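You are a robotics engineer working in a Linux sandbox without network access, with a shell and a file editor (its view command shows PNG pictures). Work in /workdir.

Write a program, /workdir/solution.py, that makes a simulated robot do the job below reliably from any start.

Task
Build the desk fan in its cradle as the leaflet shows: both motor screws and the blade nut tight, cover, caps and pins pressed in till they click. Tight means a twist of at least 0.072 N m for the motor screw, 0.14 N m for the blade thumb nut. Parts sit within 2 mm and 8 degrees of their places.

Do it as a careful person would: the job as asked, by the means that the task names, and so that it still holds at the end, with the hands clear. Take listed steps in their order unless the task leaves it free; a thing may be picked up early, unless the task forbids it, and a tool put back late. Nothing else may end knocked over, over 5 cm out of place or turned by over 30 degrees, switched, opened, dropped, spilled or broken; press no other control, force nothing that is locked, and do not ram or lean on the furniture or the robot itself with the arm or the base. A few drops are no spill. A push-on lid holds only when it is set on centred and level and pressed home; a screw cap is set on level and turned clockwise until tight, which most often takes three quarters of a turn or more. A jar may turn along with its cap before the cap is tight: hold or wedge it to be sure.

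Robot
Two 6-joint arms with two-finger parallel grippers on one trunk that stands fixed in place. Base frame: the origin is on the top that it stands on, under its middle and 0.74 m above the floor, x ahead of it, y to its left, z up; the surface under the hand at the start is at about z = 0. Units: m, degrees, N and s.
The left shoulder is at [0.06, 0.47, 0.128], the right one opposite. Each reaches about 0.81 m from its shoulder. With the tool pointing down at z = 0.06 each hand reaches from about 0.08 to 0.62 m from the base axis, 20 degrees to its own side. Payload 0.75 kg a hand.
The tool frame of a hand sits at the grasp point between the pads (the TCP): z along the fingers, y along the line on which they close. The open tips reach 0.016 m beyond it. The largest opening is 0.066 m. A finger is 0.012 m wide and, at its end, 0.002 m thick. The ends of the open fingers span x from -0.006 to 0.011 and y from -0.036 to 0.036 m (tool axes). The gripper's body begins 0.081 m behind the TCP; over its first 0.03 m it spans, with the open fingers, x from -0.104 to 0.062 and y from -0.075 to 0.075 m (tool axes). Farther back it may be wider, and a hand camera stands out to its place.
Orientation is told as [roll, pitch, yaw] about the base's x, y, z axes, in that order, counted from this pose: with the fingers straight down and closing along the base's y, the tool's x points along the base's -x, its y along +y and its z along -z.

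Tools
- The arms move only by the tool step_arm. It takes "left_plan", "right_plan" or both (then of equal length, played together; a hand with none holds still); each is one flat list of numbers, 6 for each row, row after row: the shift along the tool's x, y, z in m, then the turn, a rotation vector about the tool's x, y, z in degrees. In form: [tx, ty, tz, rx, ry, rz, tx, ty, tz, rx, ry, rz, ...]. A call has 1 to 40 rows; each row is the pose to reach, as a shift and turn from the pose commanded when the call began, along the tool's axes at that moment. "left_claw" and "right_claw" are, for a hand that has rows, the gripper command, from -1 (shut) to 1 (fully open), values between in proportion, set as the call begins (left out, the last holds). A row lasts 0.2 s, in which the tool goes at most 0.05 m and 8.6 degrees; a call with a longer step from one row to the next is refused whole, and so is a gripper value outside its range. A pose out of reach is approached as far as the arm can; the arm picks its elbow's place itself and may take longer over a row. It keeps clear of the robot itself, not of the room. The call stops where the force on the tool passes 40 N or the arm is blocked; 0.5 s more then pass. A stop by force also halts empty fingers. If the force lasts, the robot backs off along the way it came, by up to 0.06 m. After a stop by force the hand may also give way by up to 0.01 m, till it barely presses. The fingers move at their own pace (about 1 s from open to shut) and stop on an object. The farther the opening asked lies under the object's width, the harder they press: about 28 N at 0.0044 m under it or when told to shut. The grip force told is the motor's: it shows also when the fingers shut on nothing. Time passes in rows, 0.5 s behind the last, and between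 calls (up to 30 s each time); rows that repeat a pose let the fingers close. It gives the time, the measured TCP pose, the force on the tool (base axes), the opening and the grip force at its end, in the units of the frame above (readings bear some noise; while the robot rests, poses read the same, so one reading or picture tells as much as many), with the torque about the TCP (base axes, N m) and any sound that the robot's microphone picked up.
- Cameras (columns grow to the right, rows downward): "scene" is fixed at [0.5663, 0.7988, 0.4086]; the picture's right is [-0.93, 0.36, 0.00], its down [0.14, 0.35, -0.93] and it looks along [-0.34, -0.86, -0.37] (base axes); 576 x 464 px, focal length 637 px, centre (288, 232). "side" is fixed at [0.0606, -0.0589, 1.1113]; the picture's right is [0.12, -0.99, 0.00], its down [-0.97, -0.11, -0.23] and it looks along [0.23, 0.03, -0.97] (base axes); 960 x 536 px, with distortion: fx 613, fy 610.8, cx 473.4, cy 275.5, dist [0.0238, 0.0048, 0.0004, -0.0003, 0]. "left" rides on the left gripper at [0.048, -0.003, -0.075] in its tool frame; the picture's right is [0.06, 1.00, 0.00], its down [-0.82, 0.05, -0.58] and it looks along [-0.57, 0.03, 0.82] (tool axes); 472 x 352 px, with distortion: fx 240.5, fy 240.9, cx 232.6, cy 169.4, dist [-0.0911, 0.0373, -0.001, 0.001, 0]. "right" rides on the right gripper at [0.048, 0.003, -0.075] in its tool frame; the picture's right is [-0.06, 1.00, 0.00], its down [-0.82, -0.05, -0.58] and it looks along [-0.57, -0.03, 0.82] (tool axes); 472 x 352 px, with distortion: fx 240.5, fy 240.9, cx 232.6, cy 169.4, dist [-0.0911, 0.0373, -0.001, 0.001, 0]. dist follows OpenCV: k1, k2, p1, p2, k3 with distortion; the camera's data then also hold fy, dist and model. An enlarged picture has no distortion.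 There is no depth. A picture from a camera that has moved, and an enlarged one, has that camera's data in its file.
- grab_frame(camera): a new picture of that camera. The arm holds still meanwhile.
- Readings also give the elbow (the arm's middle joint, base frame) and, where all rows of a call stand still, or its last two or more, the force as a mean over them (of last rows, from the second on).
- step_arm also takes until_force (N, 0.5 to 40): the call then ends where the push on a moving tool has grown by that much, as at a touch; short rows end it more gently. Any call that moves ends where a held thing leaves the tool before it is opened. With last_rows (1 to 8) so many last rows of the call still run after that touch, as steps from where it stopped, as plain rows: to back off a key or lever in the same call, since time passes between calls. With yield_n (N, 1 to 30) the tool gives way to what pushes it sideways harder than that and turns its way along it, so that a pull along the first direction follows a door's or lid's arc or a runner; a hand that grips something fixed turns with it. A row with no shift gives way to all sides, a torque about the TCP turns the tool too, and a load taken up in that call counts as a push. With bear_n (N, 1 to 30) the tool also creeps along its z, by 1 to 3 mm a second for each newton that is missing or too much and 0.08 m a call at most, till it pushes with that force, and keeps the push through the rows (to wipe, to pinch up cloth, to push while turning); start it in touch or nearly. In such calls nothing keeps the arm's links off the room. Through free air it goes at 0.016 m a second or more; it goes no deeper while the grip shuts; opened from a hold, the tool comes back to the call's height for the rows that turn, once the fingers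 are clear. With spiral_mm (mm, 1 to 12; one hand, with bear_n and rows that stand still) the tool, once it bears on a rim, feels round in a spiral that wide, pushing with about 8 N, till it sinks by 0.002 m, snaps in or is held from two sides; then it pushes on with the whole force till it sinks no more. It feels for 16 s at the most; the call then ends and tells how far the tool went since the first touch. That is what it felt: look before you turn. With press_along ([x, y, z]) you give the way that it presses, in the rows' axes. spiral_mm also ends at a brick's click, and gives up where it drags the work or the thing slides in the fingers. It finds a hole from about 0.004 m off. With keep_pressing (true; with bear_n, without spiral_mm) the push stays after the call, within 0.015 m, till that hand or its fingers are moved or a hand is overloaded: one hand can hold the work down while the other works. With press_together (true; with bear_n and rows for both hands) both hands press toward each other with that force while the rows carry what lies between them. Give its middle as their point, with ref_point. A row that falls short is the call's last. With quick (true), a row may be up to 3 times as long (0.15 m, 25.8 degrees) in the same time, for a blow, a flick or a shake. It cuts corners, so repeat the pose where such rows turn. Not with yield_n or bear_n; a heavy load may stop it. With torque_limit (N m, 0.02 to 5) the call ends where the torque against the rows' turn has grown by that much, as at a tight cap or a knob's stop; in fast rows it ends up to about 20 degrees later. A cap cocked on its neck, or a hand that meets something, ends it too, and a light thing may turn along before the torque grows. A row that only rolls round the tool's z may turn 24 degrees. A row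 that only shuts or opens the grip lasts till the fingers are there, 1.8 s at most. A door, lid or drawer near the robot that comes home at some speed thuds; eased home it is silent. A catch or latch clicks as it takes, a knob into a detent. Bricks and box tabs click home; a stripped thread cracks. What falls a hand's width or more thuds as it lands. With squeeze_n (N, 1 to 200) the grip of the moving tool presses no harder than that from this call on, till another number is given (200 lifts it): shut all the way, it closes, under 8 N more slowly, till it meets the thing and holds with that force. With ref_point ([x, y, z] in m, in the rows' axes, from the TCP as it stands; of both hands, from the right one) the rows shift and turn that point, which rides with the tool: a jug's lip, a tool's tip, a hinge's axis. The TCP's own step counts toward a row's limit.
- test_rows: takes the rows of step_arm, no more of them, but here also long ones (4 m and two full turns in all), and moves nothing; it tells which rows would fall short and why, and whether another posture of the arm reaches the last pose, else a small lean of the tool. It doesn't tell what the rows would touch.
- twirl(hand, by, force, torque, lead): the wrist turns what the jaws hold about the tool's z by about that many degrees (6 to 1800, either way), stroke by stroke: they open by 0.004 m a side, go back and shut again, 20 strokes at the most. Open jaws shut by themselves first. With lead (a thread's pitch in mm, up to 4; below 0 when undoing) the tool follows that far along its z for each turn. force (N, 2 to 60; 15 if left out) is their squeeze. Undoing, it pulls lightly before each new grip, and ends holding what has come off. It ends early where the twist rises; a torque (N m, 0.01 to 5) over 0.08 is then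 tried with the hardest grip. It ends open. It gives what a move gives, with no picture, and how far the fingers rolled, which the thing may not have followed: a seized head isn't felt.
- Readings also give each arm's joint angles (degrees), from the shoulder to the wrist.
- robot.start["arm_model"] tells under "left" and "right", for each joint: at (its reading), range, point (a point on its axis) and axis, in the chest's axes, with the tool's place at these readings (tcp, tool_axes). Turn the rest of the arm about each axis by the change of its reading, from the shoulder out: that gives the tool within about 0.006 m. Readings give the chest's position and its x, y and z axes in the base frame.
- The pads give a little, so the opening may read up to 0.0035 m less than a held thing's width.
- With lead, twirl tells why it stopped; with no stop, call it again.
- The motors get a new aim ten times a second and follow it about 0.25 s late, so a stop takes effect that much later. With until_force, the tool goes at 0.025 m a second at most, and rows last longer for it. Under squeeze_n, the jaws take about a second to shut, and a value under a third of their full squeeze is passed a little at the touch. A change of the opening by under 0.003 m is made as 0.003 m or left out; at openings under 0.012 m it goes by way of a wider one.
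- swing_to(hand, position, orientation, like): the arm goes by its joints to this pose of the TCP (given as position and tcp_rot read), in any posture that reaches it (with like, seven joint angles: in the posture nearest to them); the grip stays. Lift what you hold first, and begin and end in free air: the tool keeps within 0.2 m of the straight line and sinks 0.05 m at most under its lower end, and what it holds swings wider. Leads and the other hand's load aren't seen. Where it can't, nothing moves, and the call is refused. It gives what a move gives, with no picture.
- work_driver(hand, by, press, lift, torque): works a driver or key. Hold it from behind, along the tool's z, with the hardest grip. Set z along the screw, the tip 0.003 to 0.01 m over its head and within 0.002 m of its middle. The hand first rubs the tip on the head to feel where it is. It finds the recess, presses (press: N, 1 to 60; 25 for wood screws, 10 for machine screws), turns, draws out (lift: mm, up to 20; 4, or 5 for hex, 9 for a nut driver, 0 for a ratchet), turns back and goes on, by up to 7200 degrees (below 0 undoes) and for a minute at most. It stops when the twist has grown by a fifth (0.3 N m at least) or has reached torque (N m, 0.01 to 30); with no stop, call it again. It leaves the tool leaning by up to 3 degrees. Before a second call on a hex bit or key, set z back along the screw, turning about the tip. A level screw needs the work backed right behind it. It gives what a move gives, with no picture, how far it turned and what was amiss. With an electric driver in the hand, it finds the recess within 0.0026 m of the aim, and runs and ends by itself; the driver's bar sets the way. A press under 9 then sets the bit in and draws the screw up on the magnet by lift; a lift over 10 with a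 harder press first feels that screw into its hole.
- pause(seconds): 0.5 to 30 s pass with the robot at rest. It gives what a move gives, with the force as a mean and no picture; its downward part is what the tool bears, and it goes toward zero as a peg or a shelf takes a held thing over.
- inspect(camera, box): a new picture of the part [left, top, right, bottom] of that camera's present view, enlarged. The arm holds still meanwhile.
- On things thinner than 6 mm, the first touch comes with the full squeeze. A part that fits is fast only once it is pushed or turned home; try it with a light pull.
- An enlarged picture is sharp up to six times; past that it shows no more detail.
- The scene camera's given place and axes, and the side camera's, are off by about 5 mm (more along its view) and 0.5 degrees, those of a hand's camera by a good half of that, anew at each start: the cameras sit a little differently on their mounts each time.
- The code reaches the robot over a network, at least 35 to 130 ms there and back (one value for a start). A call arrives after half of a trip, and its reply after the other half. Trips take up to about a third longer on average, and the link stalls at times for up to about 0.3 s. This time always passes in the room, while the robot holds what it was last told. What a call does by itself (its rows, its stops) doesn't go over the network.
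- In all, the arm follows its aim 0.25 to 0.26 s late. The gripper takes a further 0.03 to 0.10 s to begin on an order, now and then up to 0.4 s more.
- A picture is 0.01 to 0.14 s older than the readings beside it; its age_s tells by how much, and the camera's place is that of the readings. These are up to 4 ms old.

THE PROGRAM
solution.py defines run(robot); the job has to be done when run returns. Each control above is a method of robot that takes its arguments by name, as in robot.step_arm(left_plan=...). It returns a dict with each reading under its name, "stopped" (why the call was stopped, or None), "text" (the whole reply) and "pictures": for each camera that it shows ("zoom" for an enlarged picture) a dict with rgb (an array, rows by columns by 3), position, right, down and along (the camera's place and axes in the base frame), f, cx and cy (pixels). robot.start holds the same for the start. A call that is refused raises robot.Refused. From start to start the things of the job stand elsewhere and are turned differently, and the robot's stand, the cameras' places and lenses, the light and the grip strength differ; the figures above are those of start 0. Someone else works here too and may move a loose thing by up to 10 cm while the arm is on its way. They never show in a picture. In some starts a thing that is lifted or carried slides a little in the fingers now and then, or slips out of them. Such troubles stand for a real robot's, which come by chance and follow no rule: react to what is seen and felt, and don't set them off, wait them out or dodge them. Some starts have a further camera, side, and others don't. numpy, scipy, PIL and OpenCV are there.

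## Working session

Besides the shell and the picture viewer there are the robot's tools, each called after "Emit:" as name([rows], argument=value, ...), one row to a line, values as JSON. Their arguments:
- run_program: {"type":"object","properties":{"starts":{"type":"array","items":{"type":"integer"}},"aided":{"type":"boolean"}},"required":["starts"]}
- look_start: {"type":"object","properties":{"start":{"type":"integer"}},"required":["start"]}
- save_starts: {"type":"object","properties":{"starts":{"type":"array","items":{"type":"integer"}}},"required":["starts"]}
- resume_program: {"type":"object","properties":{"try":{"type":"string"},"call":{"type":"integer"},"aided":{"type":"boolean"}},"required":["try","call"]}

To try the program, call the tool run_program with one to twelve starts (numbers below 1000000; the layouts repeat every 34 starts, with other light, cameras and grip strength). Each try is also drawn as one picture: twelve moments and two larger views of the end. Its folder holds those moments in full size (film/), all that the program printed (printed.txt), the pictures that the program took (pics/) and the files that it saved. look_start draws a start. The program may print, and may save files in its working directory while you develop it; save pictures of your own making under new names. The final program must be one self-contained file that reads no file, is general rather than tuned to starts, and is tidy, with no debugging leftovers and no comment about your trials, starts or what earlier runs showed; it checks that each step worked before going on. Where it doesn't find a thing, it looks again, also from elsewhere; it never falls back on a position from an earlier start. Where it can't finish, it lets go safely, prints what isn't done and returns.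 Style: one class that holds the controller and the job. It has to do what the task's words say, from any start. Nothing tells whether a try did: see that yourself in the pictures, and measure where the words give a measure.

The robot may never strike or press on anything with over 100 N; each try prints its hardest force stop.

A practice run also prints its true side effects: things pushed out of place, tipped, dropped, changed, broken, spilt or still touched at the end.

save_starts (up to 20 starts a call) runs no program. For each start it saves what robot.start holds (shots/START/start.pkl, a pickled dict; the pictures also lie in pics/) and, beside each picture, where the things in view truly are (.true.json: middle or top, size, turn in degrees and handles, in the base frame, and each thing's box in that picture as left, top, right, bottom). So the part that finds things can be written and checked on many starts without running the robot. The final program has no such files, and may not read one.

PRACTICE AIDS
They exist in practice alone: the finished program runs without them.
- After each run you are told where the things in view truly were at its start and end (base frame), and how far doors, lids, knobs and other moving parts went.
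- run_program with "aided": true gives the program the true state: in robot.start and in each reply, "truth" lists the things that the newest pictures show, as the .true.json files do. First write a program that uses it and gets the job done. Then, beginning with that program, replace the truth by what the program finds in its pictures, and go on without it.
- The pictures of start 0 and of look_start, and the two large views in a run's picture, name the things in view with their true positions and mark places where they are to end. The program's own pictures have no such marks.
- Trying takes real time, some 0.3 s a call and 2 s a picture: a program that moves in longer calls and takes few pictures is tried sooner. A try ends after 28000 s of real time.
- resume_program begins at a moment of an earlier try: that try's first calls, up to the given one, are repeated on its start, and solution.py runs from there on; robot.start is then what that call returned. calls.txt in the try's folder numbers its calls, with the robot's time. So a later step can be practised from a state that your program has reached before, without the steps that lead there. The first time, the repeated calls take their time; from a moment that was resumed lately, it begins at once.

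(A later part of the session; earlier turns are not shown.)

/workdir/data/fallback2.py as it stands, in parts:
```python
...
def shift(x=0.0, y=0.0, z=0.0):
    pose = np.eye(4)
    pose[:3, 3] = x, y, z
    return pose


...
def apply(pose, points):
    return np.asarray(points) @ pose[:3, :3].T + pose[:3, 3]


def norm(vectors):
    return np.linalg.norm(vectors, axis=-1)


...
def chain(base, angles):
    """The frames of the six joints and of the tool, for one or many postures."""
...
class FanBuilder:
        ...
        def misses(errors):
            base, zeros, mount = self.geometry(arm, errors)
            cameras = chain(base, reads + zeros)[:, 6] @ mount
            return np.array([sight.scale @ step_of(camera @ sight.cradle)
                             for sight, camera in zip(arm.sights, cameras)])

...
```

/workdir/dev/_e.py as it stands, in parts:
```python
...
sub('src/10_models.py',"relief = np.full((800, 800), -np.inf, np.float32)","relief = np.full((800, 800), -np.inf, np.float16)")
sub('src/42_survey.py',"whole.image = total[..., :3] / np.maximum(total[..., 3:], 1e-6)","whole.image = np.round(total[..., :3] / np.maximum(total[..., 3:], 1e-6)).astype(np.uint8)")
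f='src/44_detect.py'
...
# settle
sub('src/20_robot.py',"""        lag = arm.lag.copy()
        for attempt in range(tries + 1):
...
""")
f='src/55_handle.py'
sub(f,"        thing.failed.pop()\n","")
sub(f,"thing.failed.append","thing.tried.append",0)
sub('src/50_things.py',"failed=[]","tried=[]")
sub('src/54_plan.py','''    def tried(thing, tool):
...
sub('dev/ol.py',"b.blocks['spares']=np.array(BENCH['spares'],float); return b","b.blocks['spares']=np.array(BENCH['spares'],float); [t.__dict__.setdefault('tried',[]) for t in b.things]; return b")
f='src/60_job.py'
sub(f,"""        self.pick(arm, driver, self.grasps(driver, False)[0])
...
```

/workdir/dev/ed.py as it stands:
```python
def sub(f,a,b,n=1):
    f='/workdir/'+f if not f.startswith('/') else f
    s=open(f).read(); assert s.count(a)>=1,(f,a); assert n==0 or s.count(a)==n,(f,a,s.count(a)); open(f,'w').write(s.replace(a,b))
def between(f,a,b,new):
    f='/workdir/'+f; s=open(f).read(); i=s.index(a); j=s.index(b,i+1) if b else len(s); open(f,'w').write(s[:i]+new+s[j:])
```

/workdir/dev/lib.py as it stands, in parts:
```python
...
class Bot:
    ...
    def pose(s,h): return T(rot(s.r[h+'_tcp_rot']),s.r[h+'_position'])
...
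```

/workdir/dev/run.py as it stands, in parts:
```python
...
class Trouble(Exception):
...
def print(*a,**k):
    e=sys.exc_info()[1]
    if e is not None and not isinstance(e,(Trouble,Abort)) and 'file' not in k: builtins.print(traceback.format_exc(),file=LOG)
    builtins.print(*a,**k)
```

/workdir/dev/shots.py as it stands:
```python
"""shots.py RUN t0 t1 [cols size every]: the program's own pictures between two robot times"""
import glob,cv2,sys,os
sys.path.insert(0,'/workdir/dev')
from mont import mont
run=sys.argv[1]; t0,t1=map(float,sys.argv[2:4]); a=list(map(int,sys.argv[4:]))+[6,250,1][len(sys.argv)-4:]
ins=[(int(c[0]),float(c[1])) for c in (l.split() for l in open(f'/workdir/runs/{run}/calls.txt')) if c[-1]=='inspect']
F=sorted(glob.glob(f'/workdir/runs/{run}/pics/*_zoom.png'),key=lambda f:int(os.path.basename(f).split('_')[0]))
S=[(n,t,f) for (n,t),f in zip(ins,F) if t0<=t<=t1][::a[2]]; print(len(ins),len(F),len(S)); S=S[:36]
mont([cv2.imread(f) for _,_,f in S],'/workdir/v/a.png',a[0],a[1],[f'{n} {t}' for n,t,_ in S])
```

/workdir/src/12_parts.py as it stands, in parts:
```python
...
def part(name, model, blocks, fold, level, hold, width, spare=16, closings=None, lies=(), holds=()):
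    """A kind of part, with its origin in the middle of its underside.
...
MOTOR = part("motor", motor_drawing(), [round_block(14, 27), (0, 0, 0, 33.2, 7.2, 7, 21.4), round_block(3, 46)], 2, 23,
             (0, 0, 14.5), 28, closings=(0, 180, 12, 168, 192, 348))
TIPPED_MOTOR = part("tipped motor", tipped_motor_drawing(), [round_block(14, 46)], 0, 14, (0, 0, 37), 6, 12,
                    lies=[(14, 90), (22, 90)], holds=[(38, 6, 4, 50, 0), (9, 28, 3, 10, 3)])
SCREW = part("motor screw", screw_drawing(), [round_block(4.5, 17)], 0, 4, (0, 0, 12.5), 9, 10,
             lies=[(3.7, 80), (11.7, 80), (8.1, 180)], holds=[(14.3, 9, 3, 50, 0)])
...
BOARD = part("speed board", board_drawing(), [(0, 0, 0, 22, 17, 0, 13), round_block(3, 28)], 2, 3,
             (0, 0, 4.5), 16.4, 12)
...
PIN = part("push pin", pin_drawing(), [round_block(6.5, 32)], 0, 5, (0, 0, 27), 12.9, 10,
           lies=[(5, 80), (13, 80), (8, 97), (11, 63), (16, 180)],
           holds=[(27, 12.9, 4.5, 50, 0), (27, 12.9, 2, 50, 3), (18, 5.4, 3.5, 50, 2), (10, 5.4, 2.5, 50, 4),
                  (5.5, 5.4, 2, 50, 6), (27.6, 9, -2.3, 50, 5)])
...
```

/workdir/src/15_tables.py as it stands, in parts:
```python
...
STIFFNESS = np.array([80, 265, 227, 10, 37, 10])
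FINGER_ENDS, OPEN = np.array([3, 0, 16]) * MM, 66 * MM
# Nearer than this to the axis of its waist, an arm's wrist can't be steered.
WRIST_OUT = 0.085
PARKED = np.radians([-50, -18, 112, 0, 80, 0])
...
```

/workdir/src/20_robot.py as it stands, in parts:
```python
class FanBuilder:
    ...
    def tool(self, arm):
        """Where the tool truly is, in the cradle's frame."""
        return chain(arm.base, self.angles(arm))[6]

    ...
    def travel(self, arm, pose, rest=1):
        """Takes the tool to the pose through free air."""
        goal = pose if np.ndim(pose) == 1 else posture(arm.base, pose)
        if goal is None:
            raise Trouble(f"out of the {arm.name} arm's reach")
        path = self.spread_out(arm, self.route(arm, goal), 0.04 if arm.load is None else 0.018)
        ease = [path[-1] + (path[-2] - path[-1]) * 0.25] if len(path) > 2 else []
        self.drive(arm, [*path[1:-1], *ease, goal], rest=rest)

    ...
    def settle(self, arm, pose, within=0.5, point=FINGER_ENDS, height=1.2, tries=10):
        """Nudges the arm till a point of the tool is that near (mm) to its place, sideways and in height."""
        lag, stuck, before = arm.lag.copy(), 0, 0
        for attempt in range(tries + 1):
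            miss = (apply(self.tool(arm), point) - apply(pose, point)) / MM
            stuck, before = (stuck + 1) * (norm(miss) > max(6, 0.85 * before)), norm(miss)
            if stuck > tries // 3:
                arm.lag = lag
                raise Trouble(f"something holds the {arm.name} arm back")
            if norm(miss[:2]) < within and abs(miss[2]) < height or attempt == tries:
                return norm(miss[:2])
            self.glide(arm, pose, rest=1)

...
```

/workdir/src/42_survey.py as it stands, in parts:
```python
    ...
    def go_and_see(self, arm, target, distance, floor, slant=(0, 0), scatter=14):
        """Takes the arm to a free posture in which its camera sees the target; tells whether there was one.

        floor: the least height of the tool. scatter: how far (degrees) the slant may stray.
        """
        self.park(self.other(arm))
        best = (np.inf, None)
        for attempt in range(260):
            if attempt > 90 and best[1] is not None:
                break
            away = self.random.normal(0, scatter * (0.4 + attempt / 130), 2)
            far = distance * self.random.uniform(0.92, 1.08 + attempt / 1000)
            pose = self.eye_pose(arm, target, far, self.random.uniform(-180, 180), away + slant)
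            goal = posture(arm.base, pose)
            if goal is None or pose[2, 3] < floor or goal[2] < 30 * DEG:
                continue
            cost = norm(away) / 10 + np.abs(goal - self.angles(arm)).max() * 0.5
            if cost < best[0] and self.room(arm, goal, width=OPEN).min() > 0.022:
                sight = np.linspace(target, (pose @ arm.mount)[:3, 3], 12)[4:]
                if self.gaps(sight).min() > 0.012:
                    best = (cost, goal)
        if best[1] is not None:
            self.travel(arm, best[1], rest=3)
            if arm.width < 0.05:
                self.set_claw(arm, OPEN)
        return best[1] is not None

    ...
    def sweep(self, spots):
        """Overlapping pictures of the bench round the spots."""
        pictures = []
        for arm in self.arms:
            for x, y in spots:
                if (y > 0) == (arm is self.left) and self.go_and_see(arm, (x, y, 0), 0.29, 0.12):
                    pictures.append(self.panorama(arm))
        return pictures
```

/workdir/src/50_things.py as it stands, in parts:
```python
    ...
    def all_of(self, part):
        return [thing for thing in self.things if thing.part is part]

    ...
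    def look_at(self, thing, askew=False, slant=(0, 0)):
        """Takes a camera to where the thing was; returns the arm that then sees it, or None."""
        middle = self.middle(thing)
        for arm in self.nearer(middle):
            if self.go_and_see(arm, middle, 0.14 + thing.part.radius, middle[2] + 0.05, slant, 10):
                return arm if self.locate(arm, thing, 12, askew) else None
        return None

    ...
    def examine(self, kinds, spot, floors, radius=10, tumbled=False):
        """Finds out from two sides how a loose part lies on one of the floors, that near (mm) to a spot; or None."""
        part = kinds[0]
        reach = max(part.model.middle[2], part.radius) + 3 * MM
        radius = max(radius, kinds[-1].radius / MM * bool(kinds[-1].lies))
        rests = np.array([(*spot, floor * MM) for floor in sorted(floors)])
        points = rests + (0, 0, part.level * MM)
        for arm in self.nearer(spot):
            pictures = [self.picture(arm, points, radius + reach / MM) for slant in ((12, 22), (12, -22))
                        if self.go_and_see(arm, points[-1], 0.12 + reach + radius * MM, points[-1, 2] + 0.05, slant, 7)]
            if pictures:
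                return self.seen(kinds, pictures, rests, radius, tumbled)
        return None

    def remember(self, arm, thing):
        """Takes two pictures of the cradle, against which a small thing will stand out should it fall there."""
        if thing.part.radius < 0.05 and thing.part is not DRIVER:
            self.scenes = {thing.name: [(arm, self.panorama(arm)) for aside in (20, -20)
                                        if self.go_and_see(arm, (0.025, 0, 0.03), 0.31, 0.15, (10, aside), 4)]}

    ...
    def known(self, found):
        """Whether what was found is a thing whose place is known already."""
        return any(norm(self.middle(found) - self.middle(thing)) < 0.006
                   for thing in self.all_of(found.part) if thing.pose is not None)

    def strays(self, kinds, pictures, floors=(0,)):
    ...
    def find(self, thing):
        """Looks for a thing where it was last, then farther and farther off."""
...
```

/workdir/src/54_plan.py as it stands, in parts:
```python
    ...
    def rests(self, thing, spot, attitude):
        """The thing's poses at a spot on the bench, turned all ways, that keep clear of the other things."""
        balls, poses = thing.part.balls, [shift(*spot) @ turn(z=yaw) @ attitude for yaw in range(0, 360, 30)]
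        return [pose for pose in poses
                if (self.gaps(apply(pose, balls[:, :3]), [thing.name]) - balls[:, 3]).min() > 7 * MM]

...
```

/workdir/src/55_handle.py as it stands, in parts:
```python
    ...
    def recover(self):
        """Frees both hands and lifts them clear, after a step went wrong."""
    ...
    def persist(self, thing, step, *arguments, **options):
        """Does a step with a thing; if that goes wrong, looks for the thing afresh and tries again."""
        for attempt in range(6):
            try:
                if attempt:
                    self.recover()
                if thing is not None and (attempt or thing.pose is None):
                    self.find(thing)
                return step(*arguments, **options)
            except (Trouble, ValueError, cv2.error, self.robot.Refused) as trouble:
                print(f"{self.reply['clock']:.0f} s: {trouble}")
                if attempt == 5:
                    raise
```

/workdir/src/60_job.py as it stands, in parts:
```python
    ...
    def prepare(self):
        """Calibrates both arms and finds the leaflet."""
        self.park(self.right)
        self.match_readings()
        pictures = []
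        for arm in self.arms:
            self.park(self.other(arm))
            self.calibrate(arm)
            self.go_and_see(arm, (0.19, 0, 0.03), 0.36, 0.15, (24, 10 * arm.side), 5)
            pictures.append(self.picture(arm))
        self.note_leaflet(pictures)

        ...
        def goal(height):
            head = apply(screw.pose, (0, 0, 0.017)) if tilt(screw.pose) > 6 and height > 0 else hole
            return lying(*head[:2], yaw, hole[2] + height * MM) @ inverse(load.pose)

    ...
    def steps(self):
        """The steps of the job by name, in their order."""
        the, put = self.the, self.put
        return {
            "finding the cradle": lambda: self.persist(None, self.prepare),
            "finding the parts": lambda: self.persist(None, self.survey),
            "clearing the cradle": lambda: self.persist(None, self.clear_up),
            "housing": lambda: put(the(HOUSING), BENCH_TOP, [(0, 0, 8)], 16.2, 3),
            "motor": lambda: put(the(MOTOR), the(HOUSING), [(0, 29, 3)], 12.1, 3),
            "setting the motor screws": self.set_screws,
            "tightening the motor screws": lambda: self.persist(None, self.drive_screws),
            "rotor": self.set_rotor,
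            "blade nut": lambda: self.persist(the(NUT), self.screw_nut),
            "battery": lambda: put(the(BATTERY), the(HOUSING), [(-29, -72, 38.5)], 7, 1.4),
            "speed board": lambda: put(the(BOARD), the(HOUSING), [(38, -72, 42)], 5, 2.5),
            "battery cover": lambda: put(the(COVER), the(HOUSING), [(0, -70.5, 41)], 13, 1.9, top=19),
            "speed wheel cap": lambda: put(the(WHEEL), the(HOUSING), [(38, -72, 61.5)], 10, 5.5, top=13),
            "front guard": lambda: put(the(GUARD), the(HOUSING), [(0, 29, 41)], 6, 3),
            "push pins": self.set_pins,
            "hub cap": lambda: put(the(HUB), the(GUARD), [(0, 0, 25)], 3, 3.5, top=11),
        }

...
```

```bash
cd /workdir; cat > dev/e1.py <<'E'
from ed import sub
sub('src/42_survey.py',"""        floor: the least height of the tool. scatter""","""        floor: the least height of the fingers' ends. scatter""")
sub('src/42_survey.py',"""            if goal is None or pose[2, 3] < floor or goal[2] < 30 * DEG:""",
"""            if goal is None or apply(pose, OPEN_ENDS)[:, 2].min() < floor or goal[2] < 30 * DEG:""")
sub('src/42_survey.py',"(x, y, 0), 0.29, 0.12)","(x, y, 0), 0.29, 0.1)")
sub('src/15_tables.py',"""FINGER_ENDS, OPEN = np.array([3, 0, 16]) * MM, 66 * MM
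""","""FINGER_ENDS, OPEN = np.array([3, 0, 16]) * MM, 66 * MM
OPEN_ENDS = FINGER_ENDS + [(0, OPEN / 2, 0), (0, -OPEN / 2, 0)]
""")
sub('src/50_things.py',"0.14 + thing.part.radius, middle[2] + 0.05, slant, 10)","0.14 + thing.part.radius, middle[2] + 0.035, slant, 10)")
sub('src/50_things.py',"radius * MM, points[-1, 2] + 0.05, slant, 7)]","radius * MM, low, slant, 7)]")
sub('src/50_things.py',"""        points = rests + (0, 0, part.level * MM)
""","""        points, low = rests + (0, 0, part.level * MM), rests[-1, 2] + max(2 * part.model.middle[2], 0.015) + 0.012
""")
sub('src/50_things.py',"0.31, 0.15, (10, aside), 4)","0.31, 0.13, (10, aside), 4)")
sub('src/60_job.py',"0.36, 0.15, (24, 10 * arm.side), 5)","0.36, 0.13, (24, 10 * arm.side), 5)")
sub('src/20_robot.py',"""        ease = [path[-1] + (path[-2] - path[-1]) * 0.25] if len(path) > 2 else []
""","""        ease = [path[-1] + (path[-2] - path[-1]) * share for share in (0.45, 0.12) if len(path) > 2]
""")
sub('src/50_things.py',"""        \"\"\"Whether what was found is a thing whose place is known already.\"\"\"
        return any(norm(self.middle(found) - self.middle(thing)) < 0.006
                   for thing in self.all_of(found.part) if thing.pose is not None)
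""","""        \"\"\"Whether what was found is a thing whose place is known already, or the shaft of one.\"\"\"
        placed, middle = [thing for thing in self.things if thing.pose is not None], self.middle(found)
        shafts = [apply(thing.pose, np.linspace((0, 0, 0.012), (0, 0, 0.046), 12)) for thing in placed
                  if thing.part in (MOTOR, TIPPED_MOTOR, BOARD) and found.part in (PIN, SCREW)]
        return any(norm(middle - self.middle(thing)) < 0.006 for thing in placed if thing.part is found.part) \\
            or any(norm(middle - shaft).min() < 0.005 for shaft in shafts)
""")
sub('src/55_handle.py',"""        for attempt in range(6):
            try:
                if attempt:
                    self.recover()
                if thing is not None and (attempt or thing.pose is None):
                    self.find(thing)
                return step""","""        searches = 0
        for attempt in range(6):
            try:
                if attempt:
                    self.recover()
                if thing is not None and (attempt or thing.pose is None):
                    searches += 1
                    self.find(thing)
                    searches = 0
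                return step""")
sub('src/55_handle.py',"if attempt == 5:","if attempt == 5 or searches == 3:")
sub('src/12_parts.py',"(9, 28, 3, 10, 3)","(8, 28, 3, 0, 3)")
E
cd dev; python3 e1.py; cd ..; grep -n "go_and_see" src/*.py | cut -c1-170; python3 dev/shots.py 089_start24 1640 1800 6 300; awk '$2>1700 && $2<1760' runs/089_start24/calls.txt | tr '\n' ';'
```

```text
src/42_survey.py:4:    def go_and_see(self, arm, target, distance, floor, slant=(0, 0), scatter=14):
src/42_survey.py:67:                if (y > 0) == (arm is self.left) and self.go_and_see(arm, (x, y, 0), 0.29, 0.1):
src/50_things.py:106:            if self.go_and_see(arm, middle, 0.14 + thing.part.radius, middle[2] + 0.035, slant, 10):
src/50_things.py:222:                        if self.go_and_see(arm, points[-1], 0.12 + reach + radius * MM, low, slant, 7)]
src/50_things.py:231:                                        if self.go_and_see(arm, (0.025, 0, 0.03), 0.31, 0.13, (10, aside), 4)]}
src/60_job.py:12:            self.go_and_see(arm, (0.19, 0, 0.03), 0.36, 0.13, (24, 10 * arm.side), 5)
484 484 23
1074 1700.3 s step_arm;1075 1701.8 s step_arm;1076 1703.0 s step_arm;1077 1704.8 s step_arm;1078 1704.8 s inspect;1079 1713.8 s step_arm;1080 1715.8 s step_arm;1081 1715.8 s inspect;1082 1717.5 s step_arm;1083 1717.5 s inspect;1084 1718.7 s step_arm;1085 1719.7 s step_arm;1086 1720.7 s step_arm;1087 1721.6 s step_arm;1088 1722.6 s step_arm;1089 1724.0 s step_arm;1090 1724.9 s step_arm;1091 1726.3 s step_arm;1092 1726.4 s inspect;1093 1728.6 s step_arm;1094 1729.5 s step_arm;1095 1730.5 s step_arm;1096 1731.5 s step_arm;1097 1732.5 s step_arm;1098 1733.4 s step_arm;1099 1734.4 s step_arm;1100 1735.3 s step_arm;1101 1736.3 s step_arm;1102 1737.3 s step_arm;1103 1738.2 s step_arm;1104 1739.6 s step_arm;1105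 1740.5 s step_arm;1106 1741.2 s swing_to;1107 1742.2 s step_arm;1108 1743.2 s step_arm;1109 1744.9 s step_arm;1110 1746.7 s step_arm;1111 1748.9 s step_arm;1112 1750.3 s step_arm;1113 1750.3 s inspect;1114 1753.9 s step_arm;1115 1754.0 s inspect;
```

View /workdir/v/a.png

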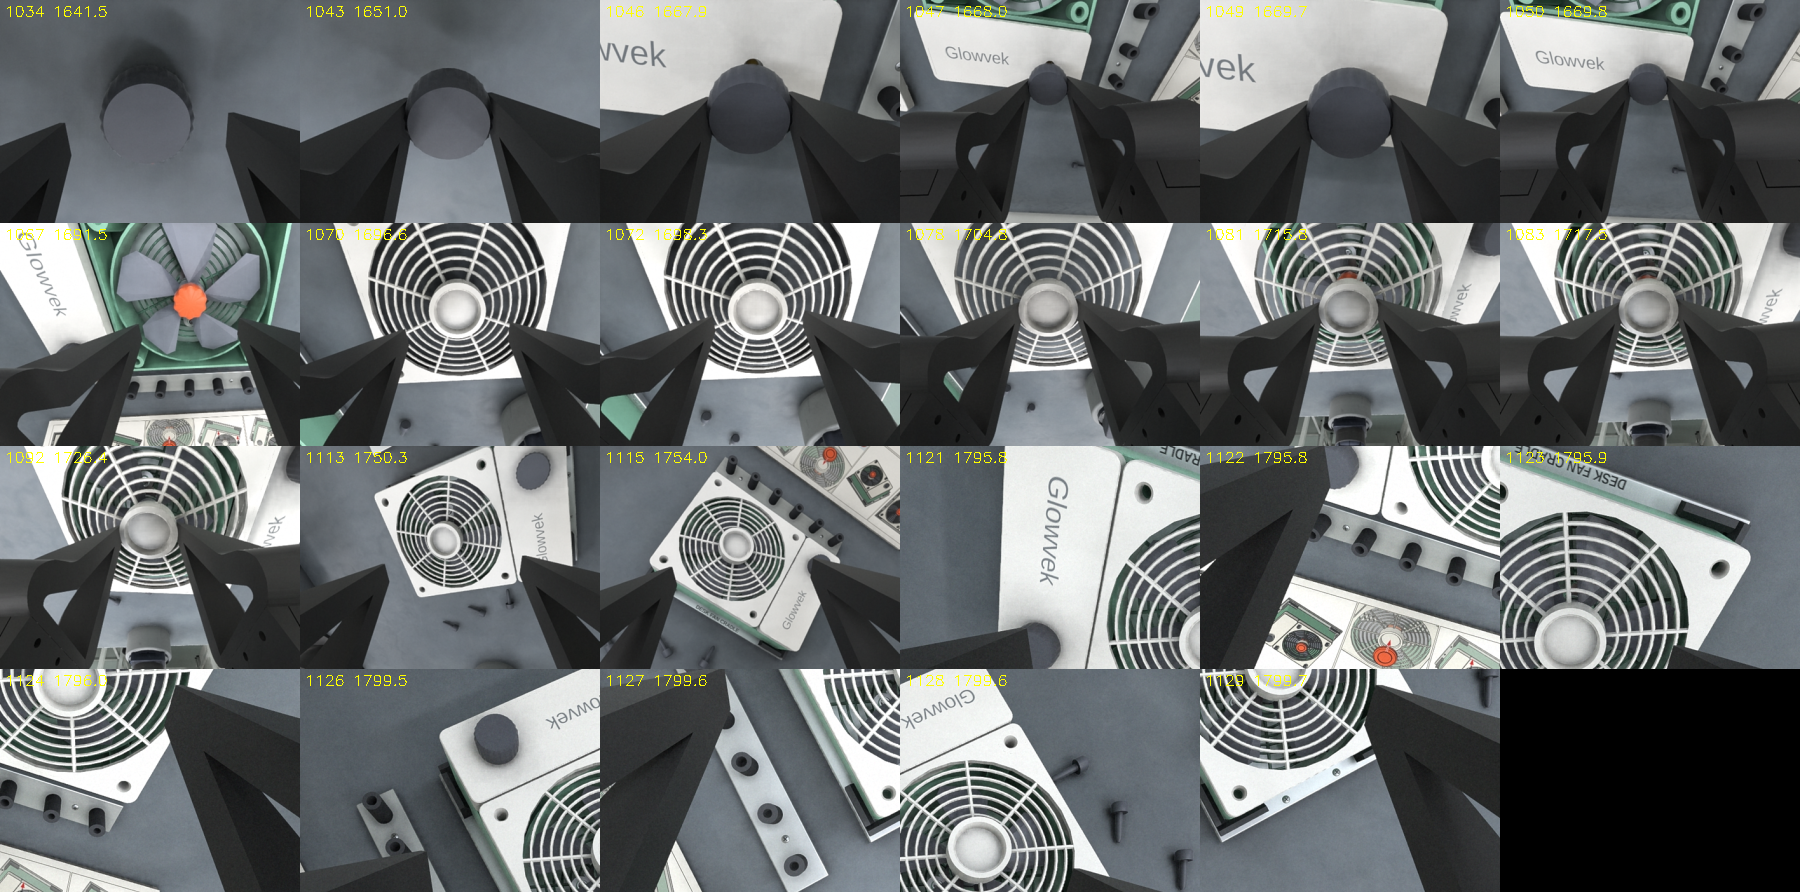

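```bash
cd /workdir; cat > solution.py <<'E'
def run(robot):
    def show(tag,r):
        print(tag,r['clock'],r['right_position'],r['right_tcp_rot'],r['right_width'],r['right_contact_force'],r['right_joint angles'],[(t['name'],t['centre'],t['yaw'],t['tilt']) for t in r.get('truth') or () if 'guard' in t['name'] or 'housing' in t['name']])
    show('start',robot.start)
E
```

```text
(no output)
```

Emit:
resume_program(try="089_start24", call=1089, aided=true)

```text
start 24: the program ran to its end; ended at 1724 s after 0 calls; force stops 0; side effects: df guard is still touched; picture: runs/099_start24/film.png
truly, at the start (base frame, m): desk fan housing middle [0.27, 0.213, 0.024], turned 3.0 degrees; eared motor middle [0.459, 0.279, 0.023], turned -94.0 degrees; fan rotor middle [0.513, -0.369, 0.005], turned 175.0 degrees; battery pack middle [0.435, 0.178, 0.009], turned 0.0 degrees; speed board middle [0.421, -0.253, 0.014], turned 50.0 degrees; front guard middle [0.086, -0.157, 0.014], turned 87.0 degrees; motor screw middle [0.45, 0.055, 0.03], turned 0.0 degrees; motor screw middle [0.45, 0.015, 0.03], turned 0.0 degrees; push pin middle [0.321, -0.07, 0.013], turned 41.0 degrees; push pin middle [0.271, -0.054, 0.013], turned 168.0 degrees; push pin middle [0.427, -0.019, 0.005], turned 53.0 degrees; push pin middle [0.453, -0.358, 0.005], turned -106.0 degrees; blade thumb nut middle [0.54, 0.369, 0.007], turned -91.0 degrees; battery cover middle [0.309, -0.408, 0.01], turned 28.0 degrees; speed wheel cap middle [0.384, -0.556, 0.007], turned 116.0 degrees; hub cap middle [0.19, -0.317, 0.005], turned 107.0 degrees
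truly, at the end (base frame, m): desk fan housing middle [0.317, -0.045, 0.032], turned 0.0 degrees; eared motor middle [0.317, -0.017, 0.034], turned 178.0 degrees; fan rotor middle [0.316, -0.018, 0.043], turned 72.0 degrees; battery pack middle [0.289, -0.117, 0.055], turned -179.0 degrees; speed board middle [0.355, -0.118, 0.064], turned 0.0 degrees; front guard middle [0.316, -0.018, 0.07], turned -180.0 degrees; motor screw middle [0.343, -0.016, 0.028], turned -146.0 degrees; push pin middle [0.191, -0.06, 0.005], turned -92.0 degrees; push pin middle [0.176, -0.001, 0.005], turned -25.0 degrees; push pin middle [0.149, 0.059, 0.005], turned -172.0 degrees; push pin middle [0.453, -0.358, 0.005], turned -106.0 degrees; blade thumb nut middle [0.317, -0.017, 0.055], turned -41.0 degrees; battery cover middle [0.317, -0.116, 0.059], turned 0.0 degrees; speed wheel cap middle [0.355, -0.118, 0.076], turned -81.0 degrees; hub cap middle [0.19, -0.317, 0.005], turned 107.0 degrees; electric cross screwdriver middle [0.309, 0.381, 0.159], turned 1.0 degrees
start 1724.0 [0.3118, -0.0161, 0.0946] [-2.3, -1.2, 178.3] 0.0392 [0.6, 0.7, 14.9] [60.2, 34.2, 0.0, 65.2, 2.1, 79.2, -118.5] [('desk fan housing', [0.317, -0.045, 0.032], 0.0, 0), ('front guard', [0.316, -0.018, 0.07], -180.0, 6)]
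```

Emit:
resume_program(try="089_start24", call=1103, aided=true)

```text
start 24: the program ran to its end; ended at 1738 s after 0 calls; force stops 0; side effects: df guard is still touched; picture: runs/100_start24/film.png
truly, at the start (base frame, m): desk fan housing middle [0.27, 0.213, 0.024], turned 3.0 degrees; eared motor middle [0.459, 0.279, 0.023], turned -94.0 degrees; fan rotor middle [0.513, -0.369, 0.005], turned 175.0 degrees; battery pack middle [0.435, 0.178, 0.009], turned 0.0 degrees; speed board middle [0.421, -0.253, 0.014], turned 50.0 degrees; front guard middle [0.086, -0.157, 0.014], turned 87.0 degrees; motor screw middle [0.45, 0.055, 0.03], turned 0.0 degrees; motor screw middle [0.45, 0.015, 0.03], turned 0.0 degrees; push pin middle [0.321, -0.07, 0.013], turned 41.0 degrees; push pin middle [0.271, -0.054, 0.013], turned 168.0 degrees; push pin middle [0.427, -0.019, 0.005], turned 53.0 degrees; push pin middle [0.453, -0.358, 0.005], turned -106.0 degrees; blade thumb nut middle [0.54, 0.369, 0.007], turned -91.0 degrees; battery cover middle [0.309, -0.408, 0.01], turned 28.0 degrees; speed wheel cap middle [0.384, -0.556, 0.007], turned 116.0 degrees; hub cap middle [0.19, -0.317, 0.005], turned 107.0 degrees
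truly, at the end (base frame, m): desk fan housing middle [0.317, -0.045, 0.032], turned 0.0 degrees; eared motor middle [0.317, -0.016, 0.034], turned 178.0 degrees; fan rotor middle [0.316, -0.018, 0.043], turned 72.0 degrees; front guard middle [0.317, -0.016, 0.07], turned 179.0 degrees; motor screw middle [0.343, -0.016, 0.028], turned -146.0 degrees; push pin middle [0.191, -0.06, 0.005], turned -92.0 degrees; push pin middle [0.176, -0.001, 0.005], turned -25.0 degrees; push pin middle [0.149, 0.059, 0.005], turned -172.0 degrees; push pin middle [0.453, -0.358, 0.005], turned -106.0 degrees; blade thumb nut middle [0.317, -0.016, 0.055], turned -41.0 degrees; battery cover middle [0.317, -0.116, 0.059], turned 0.0 degrees; speed wheel cap middle [0.355, -0.118, 0.076], turned -81.0 degrees; hub cap middle [0.19, -0.317, 0.005], turned 107.0 degrees; electric cross screwdriver middle [0.309, 0.381, 0.159], turned 1.0 degrees; way bar (green end pushed in: it drives in; red: o middle [0.311, 0.376, 0.109], slid to 0.005 (shut -0.005, open 0.005); electric cross screwdriver shaft middle [0.312, 0.38, 0.055], turned to -5336.9 degrees (shut 0.0, open 360.0)
truly, parts that move: way bar (green end pushed in: it drives in; red: o slides from -5 (shut) to 5 (open) mm: 5 at the start, 5 to 5 on the way, 5 at the end; electric cross screwdriver shaft turns from 0 (shut) to 360 (open) degrees: -5336.9 at the start, -5336.9 to -5336.9 on the way, -5336.9 at the end
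start 1738.2 [0.3132, -0.0168, 0.0973] [-8.1, -1.2, 173.7] 0.0374 [-4.3, -11.4, 13.6] [59.1, 30.1, 0.0, 72.0, 4.6, 71.1, -115.7] [('desk fan housing', [0.317, -0.045, 0.032], 0.0, 0), ('front guard', [0.317, -0.016, 0.07], 179.0, 6)]
```

```bash
cd /workdir; dev/py <<'E'
import glob
out=[]
for f in sorted(glob.glob('/workdir/runs/0[789]*/joints.txt')):
    seq=[];last=None
    L=[l.split() for l in open(f)]
    def close():
        if len(seq)>=1:
            m=[(chain(shift(),np.radians(s[12:18]))[6][:3,3]-chain(shift(),np.radians(s[6:12]))[6][:3,3])/MM for n,s in seq]
            m0=(chain(shift(),np.radians(seq[0][1][:6]))[6][:3,3]-chain(shift(),np.radians(seq[0][1][6:12]))[6][:3,3])/MM
            d=norm(np.cumsum(m,0)*.55)
            out.append((d.max(),norm(m[0]),norm(m[-1]),len(seq),f.split('/')[3],seq[0][0]))
    for l in L:
        if l[2]=='settle' and (not seq or int(l[0])==seq[-1][0]+1 and np.allclose(np.array(l[11:17],float),seq[-1][1][6:12],atol=.01)): seq.append((int(l[0]),np.array(l[5:],float)))
        else:
            close(); seq=[(int(l[0]),np.array(l[5:],float))] if l[2]=='settle' else []
out.sort(reverse=True); print(len(out))
for o in out[:30]: print(*[round(float(x),1) for x in o[:3]],*o[3:])
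print(np.percentile([o[0] for o in out],[50,90,99]))
E
```

```text
2947
54.3 35.0 30.1 3 081_start73 1652
47.9 33.8 25.0 3 081_start73 1601
40.5 25.4 23.6 3 081_start73 1549
34.3 22.1 19.4 3 081_start73 1494
32.5 24.0 16.5 3 081_start73 1148
23.5 17.6 10.7 3 081_start73 1176
21.6 14.2 11.9 3 081_start73 1270
20.4 11.5 1.3 10 081_start73 1472
19.9 4.2 2.9 10 076_start20 1144
18.2 3.8 3.3 10 076_start20 1052
16.5 10.2 9.9 3 081_start73 883
16.1 3.0 2.8 10 081_start70 1219
15.7 5.1 6.5 8 076_start17 866
15.2 13.4 11.1 3 076_start20 1067
14.0 8.5 1.2 8 081_start73 1528
13.8 9.2 7.5 3 081_start73 1218
13.5 3.4 2.3 10 076_start20 1114
13.2 8.0 8.1 3 076_start22 296
13.0 7.9 7.9 3 076_start22 233
11.6 10.9 2.9 10 079_start34 577
11.5 5.2 0.4 9 084_start83 568
11.3 4.2 0.3 10 081_start75 272
11.3 7.3 2.0 10 084_start83 491
11.3 6.0 0.4 6 081_start73 1582
11.2 8.0 0.8 6 081_start73 1635
11.0 1.9 2.1 10 076_start20 1129
11.0 1.3 0.2 10 084_start83 310
10.9 2.8 1.2 10 084_start87 308
10.8 2.0 0.7 9 076_start20 842
10.7 6.9 5.8 3 087_start111 539
[ 1.37  3.93 10.64]
```

```bash
cd /workdir; for a in "076_start20 1144" "076_start20 1052" "081_start70 1219" "076_start20 1114" "076_start20 1129" "079_start34 577" "081_start75 272" "084_start83 310"; do set -- $a; echo "== $a"; awk -v n=$2 '{k=substr($1,2)+0} k>=n-14 && k<=n+18' runs/$1/log.txt | cut -c1-150; done
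```

```text
== 076_start20 1144
[1138 1968s 1282r] settle 1.34
[1139 1969s 1283r] lower 15.2 off [-0.91  1.48 15.23  0.42 -0.24  0.24] xy [-0.94  1.56]
[1142 1972s 1285r] check_load battery cover w 0.0559 share 0.79 ex 0.68 n 155 moved [ 0.8  -0.36  1.91 -2.08 -7.39 -0.25] ERR [-2.6 -0.1 -6.1]
[1153 1984s 1294r] settle 2.91
[1156 1989s 1297r] lower -7.0 off [ 1.58 -4.62 -7.06 -1.07 -0.24  0.76] xy [ 1.59 -4.66]
== 076_start20 1052
[1038 1812s 1206r] settle 0.86
[1042 1816s 1208r] settle 1.11
[1045 1820s 1209r] check_load battery cover w 0.0557 share 0.86 ex 0.77 n 156 moved [ 1.66 -0.22 -0.21 -0.14 -0.13  0.07] ERR [-1.8  1.9 -6.5]
[1045 1820s 1209r] >> insert battery cover [  0.56 -71.08  49.3   -0.03   0.27   0.12]
[1048 1831s 1214r] check_load battery cover w 0.0557 share 0.71 ex 0.60 n 126 moved [ 1.18 -0.28 -0.08 -0.31 -0.25  0.03] ERR [ 0.5 -0.  -5.6]
[1050 1833s 1215r] check_load battery cover w 0.0557 share 0.69 ex 0.62 n 123 moved [ 1.49 -0.31 -0.11 -0.58 -0.28  0.01] ERR [ 0.9  0.1 -5.8]
[1061 1844s 1223r] settle 1.42
[1062 1846s 1224r] lower 16.7 off [ 0.68  2.28 16.75  0.66 -0.47 -0.01] xy [0.76 2.29]
[1065 1848s 1226r] check_load battery cover w 0.0559 share 0.74 ex 0.61 n 115 moved [-14.88  -0.66  -1.1   -2.25  -8.2   -0.24] ERR [-16.1  -0.7  -7.5
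[1069 1854s 1230r] TROUBLE something holds the right arm back
[1069 1854s 1230r] >> recover
== 081_start70 1219
[1216 1880s 1249r] locate push pin 16 True share 0.95 ex 0.62 n 87 moved [ 0.35 -0.13 -0.28 -0.23 -0.39  0.  ] ERR [ 0.4 -0.5  0.4]
[1218 1882s 1250r] locate push pin 16 True share 0.95 ex 0.77 n 66 moved [ 0.58 -0.13  1.4   0.11  0.06 -0.  ] ERR [-0.2  0.4  1.5]
[1228 1892s 1253r] settle 1.49
[1231 1896s 1254r] STOPPED step_arm stopped in row 3 (right hand): the force on the tool passed its limit at 40 N (the readings are from after the sto
[1231 1896s 1254r] TROUBLE stopped in row 3 (right hand): the force on the tool passed its limit at 40 N (the readings are from after the stop); the c
[1231 1896s 1254r] >> recover
[1232 1897s 1254r] anchor right False [ 0.01 -0.01  0.05 -0.01 -0.04 -0.06] [0.16, -0.02, 0.04]
[1236 1902s 1256r] >> find push pin 16
== 076_start20 1114
[1103 1915s 1253r] settle 1.02
[1106 1918s 1254r] check_load battery cover w 0.0557 share 0.86 ex 0.80 n 152 moved [ 0.14  0.24  1.29  0.08  0.   -0.08] ERR [-0.4 -1.4 -6.1]
[1106 1918s 1254r] >> insert battery cover [  0.43 -71.22  49.51  -0.3   -0.12  -0.06]
[1110 1938s 1263r] check_load battery cover w 0.0557 share 0.83 ex 0.72 n 146 moved [-0.09  0.24  1.3   0.06 -0.14 -0.15] ERR [-1.9  0.7 -5.6]
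[1112 1940s 1264r] check_load battery cover w 0.0557 share 0.84 ex 0.71 n 148 moved [-0.18  0.25  1.28  0.06 -0.23 -0.16] ERR [-1.8 -0.5 -5.5]
[1123 1952s 1272r] settle 0.98
[1124 1954s 1273r] lower 16.8 off [-0.29  1.54 16.8   0.28 -0.19  0.33] xy [-0.32  1.63]
[1127 1956s 1275r] check_load battery cover w 0.0557 share 0.83 ex 0.71 n 148 moved [ 0.96  0.12  1.91 -0.44 -7.72 -0.45] ERR [-1.8  0.7 -5.8]
== 076_start20 1129
[1123 1952s 1272r] settle 0.98
[1124 1954s 1273r] lower 16.8 off [-0.29  1.54 16.8   0.28 -0.19  0.33] xy [-0.32  1.63]
[1127 1956s 1275r] check_load battery cover w 0.0557 share 0.83 ex 0.71 n 148 moved [ 0.96  0.12  1.91 -0.44 -7.72 -0.45] ERR [-1.8  0.7 -5.8]
[1138 1968s 1282r] settle 1.34
[1139 1969s 1283r] lower 15.2 off [-0.91  1.48 15.23  0.42 -0.24  0.24] xy [-0.94  1.56]
[1142 1972s 1285r] check_load battery cover w 0.0559 share 0.79 ex 0.68 n 155 moved [ 0.8  -0.36  1.91 -2.08 -7.39 -0.25] ERR [-2.6 -0.1 -6.1]
== 079_start34 577
[566 880s 667r] check_load electric driver w 0.0418 share 0.93 ex 0.85 n 244 moved [ 2.15 -0.51 -0.24  0.07 -0.86 -0.24]
[572 893s 674r] press [1.0, 0.9]
[575 900s 680r] check_load electric driver w 0.0418 share 0.96 ex 0.85 n 255 moved [ 2.05 -0.5  -0.24  0.08 -0.86 -0.12]
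[586 911s 688r] settle 2.91
[592 920s 697r] TEXT heard: click
[592 920s 697r] press [-0.5, -2.1, -3.8, -5.8, -5.9]
[594 920s 698r] check_load electric driver w 0.0418 share 0.96 ex 0.82 n 255 moved [ 1.05 -0.4  -0.12  0.12 -0.5   0.13]
== 081_start75 272
[259 443s 413r] locate housing 1 True share 0.90 ex 0.52 n 546 moved [-0.47  0.06 -0.05  0.18  0.   -0.02] ERR [ 1.3  0.1 -0.3]
[261 445s 414r] settle 0.33
[262 446s 415r] settle 0.78
[265 449s 417r] check_load housing w 0.0335 share 0.86 ex 0.50 n 342 moved [ 0.59  0.12  0.09 -0.01  0.18 -0.09] ERR [ 0.7 -0.1  0.7]
[265 449s 417r] >> insert housing [0. 0. 8. 0. 0. 0.]
[268 460s 424r] check_load housing w 0.0335 share 0.78 ex 0.46 n 312 moved [ 0.48  0.17  0.12  0.02  0.07 -0.09] ERR [ 0.6 -0.4  0.8]
[270 462s 426r] check_load housing w 0.0335 share 0.80 ex 0.47 n 318 moved [ 0.34  0.18  0.09  0.09  0.07 -0.34] ERR [ 1.  -0.5  0.5]
[281 473s 431r] settle 0.26
[284 477s 434r] lower 1.5 off [ 0.81  0.3   1.54 -0.16 -0.17 -0.07] xy [0.81 0.3 ]
[288 481s 436r] locate housing 1 True share 0.85 ex 0.53 n 547 moved [-0.73 -0.1  -1.61  0.21 -0.14  0.33] ERR [-0.4 -0.7 -0.3]
[289 482s 437r] CHECKPOINT housing 289
[289 482s 437r] ===== motor
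[289 482s 437r] >> pick motor 5 left  lean 0 at [242.06 332.53   0.15]
== 084_start83 310
[296 550s 508r] locate housing 1 True share 0.99 ex 0.69 n 843 moved [-0.14 -0.42  0.19 -0.04  0.08  0.03] ERR [0.6 0.8 0.1]
[298 552s 510r] locate housing 1 True share 0.92 ex 0.61 n 554 moved [0.24 0.16 0.18 0.06 0.1  0.  ] ERR [0.3 0.7 0. ]
[299 553s 510r] settle 0.25
[300 555s 510r] settle 0.60
[303 558s 512r] check_load housing w 0.0335 share 0.88 ex 0.54 n 383 moved [ 0.67 -0.16 -0.43 -0.05 -0.01 -0.16] ERR [-0.9 -0.1  0.5]
[303 558s 512r] >> insert housing [0. 0. 8. 0. 0. 0.]
[306 574s 522r] check_load housing w 0.0335 share 0.77 ex 0.44 n 335 moved [ 0.66 -0.12 -0.51  0.07 -0.05 -0.05] ERR [-0.  -0.4  0.2]
[308 576s 523r] check_load housing w 0.0335 share 0.77 ex 0.39 n 335 moved [ 0.68 -0.11 -0.49  0.02 -0.05  0.02] ERR [ 0.3 -0.8  0.2]
[319 588s 528r] settle 0.20
[322 592s 530r] lower 0.1 off [-0.25  0.31  0.11  0.19 -0.1   0.08] xy [-0.25  0.31]
[326 596s 532r] locate housing 1 True share 0.92 ex 0.62 n 579 moved [-0.03  0.29 -0.22  0.02  0.09 -0.12] ERR [-0.4 -0.5 -0.6]
[327 598s 533r] CHECKPOINT housing 327
[327 598s 533r] ===== motor
[327 598s 533r] >> pick motor 5 left  lean 0 at [222.29 334.15   0.28]
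```

```bash
cd /workdir; cat > dev/e1.py <<'E'
from ed import sub
sub('src/20_robot.py',"""        lag, stuck, before = arm.lag.copy(), 0, 0
        for attempt in range(tries + 1):
            miss = (apply(self.tool(arm), point) - apply(pose, point)) / MM
            stuck, before = (stuck + 1) * (norm(miss) > max(6, 0.85 * before)), norm(miss)
            if stuck > tries // 3:
                arm.lag = lag
                raise Trouble(f"something holds the {arm.name} arm back")
""","""        lag, misses = arm.lag.copy(), []
        for attempt in range(tries + 1):
            miss = (apply(self.tool(arm), point) - apply(pose, point)) / MM
            misses += [miss] * bool(attempt)
            if attempt > 1 and norm(sum(misses)) > 22 and norm(miss) > max(1.5, 0.85 * norm(misses[-2])):
                arm.lag = lag
                raise Trouble(f"something holds the {arm.name} arm back")
""")
sub('src/60_job.py',"[(0, 29, 41)], 6, 3)","[(0, 29, 41)], 14, 3)")
E
cd dev; python3 e1.py; cd ..; cat src/*.py > solution.py; python3 -m pyflakes solution.py; awk 'length>120' solution.py
```

```text
python3.13: No module named pyflakes
```

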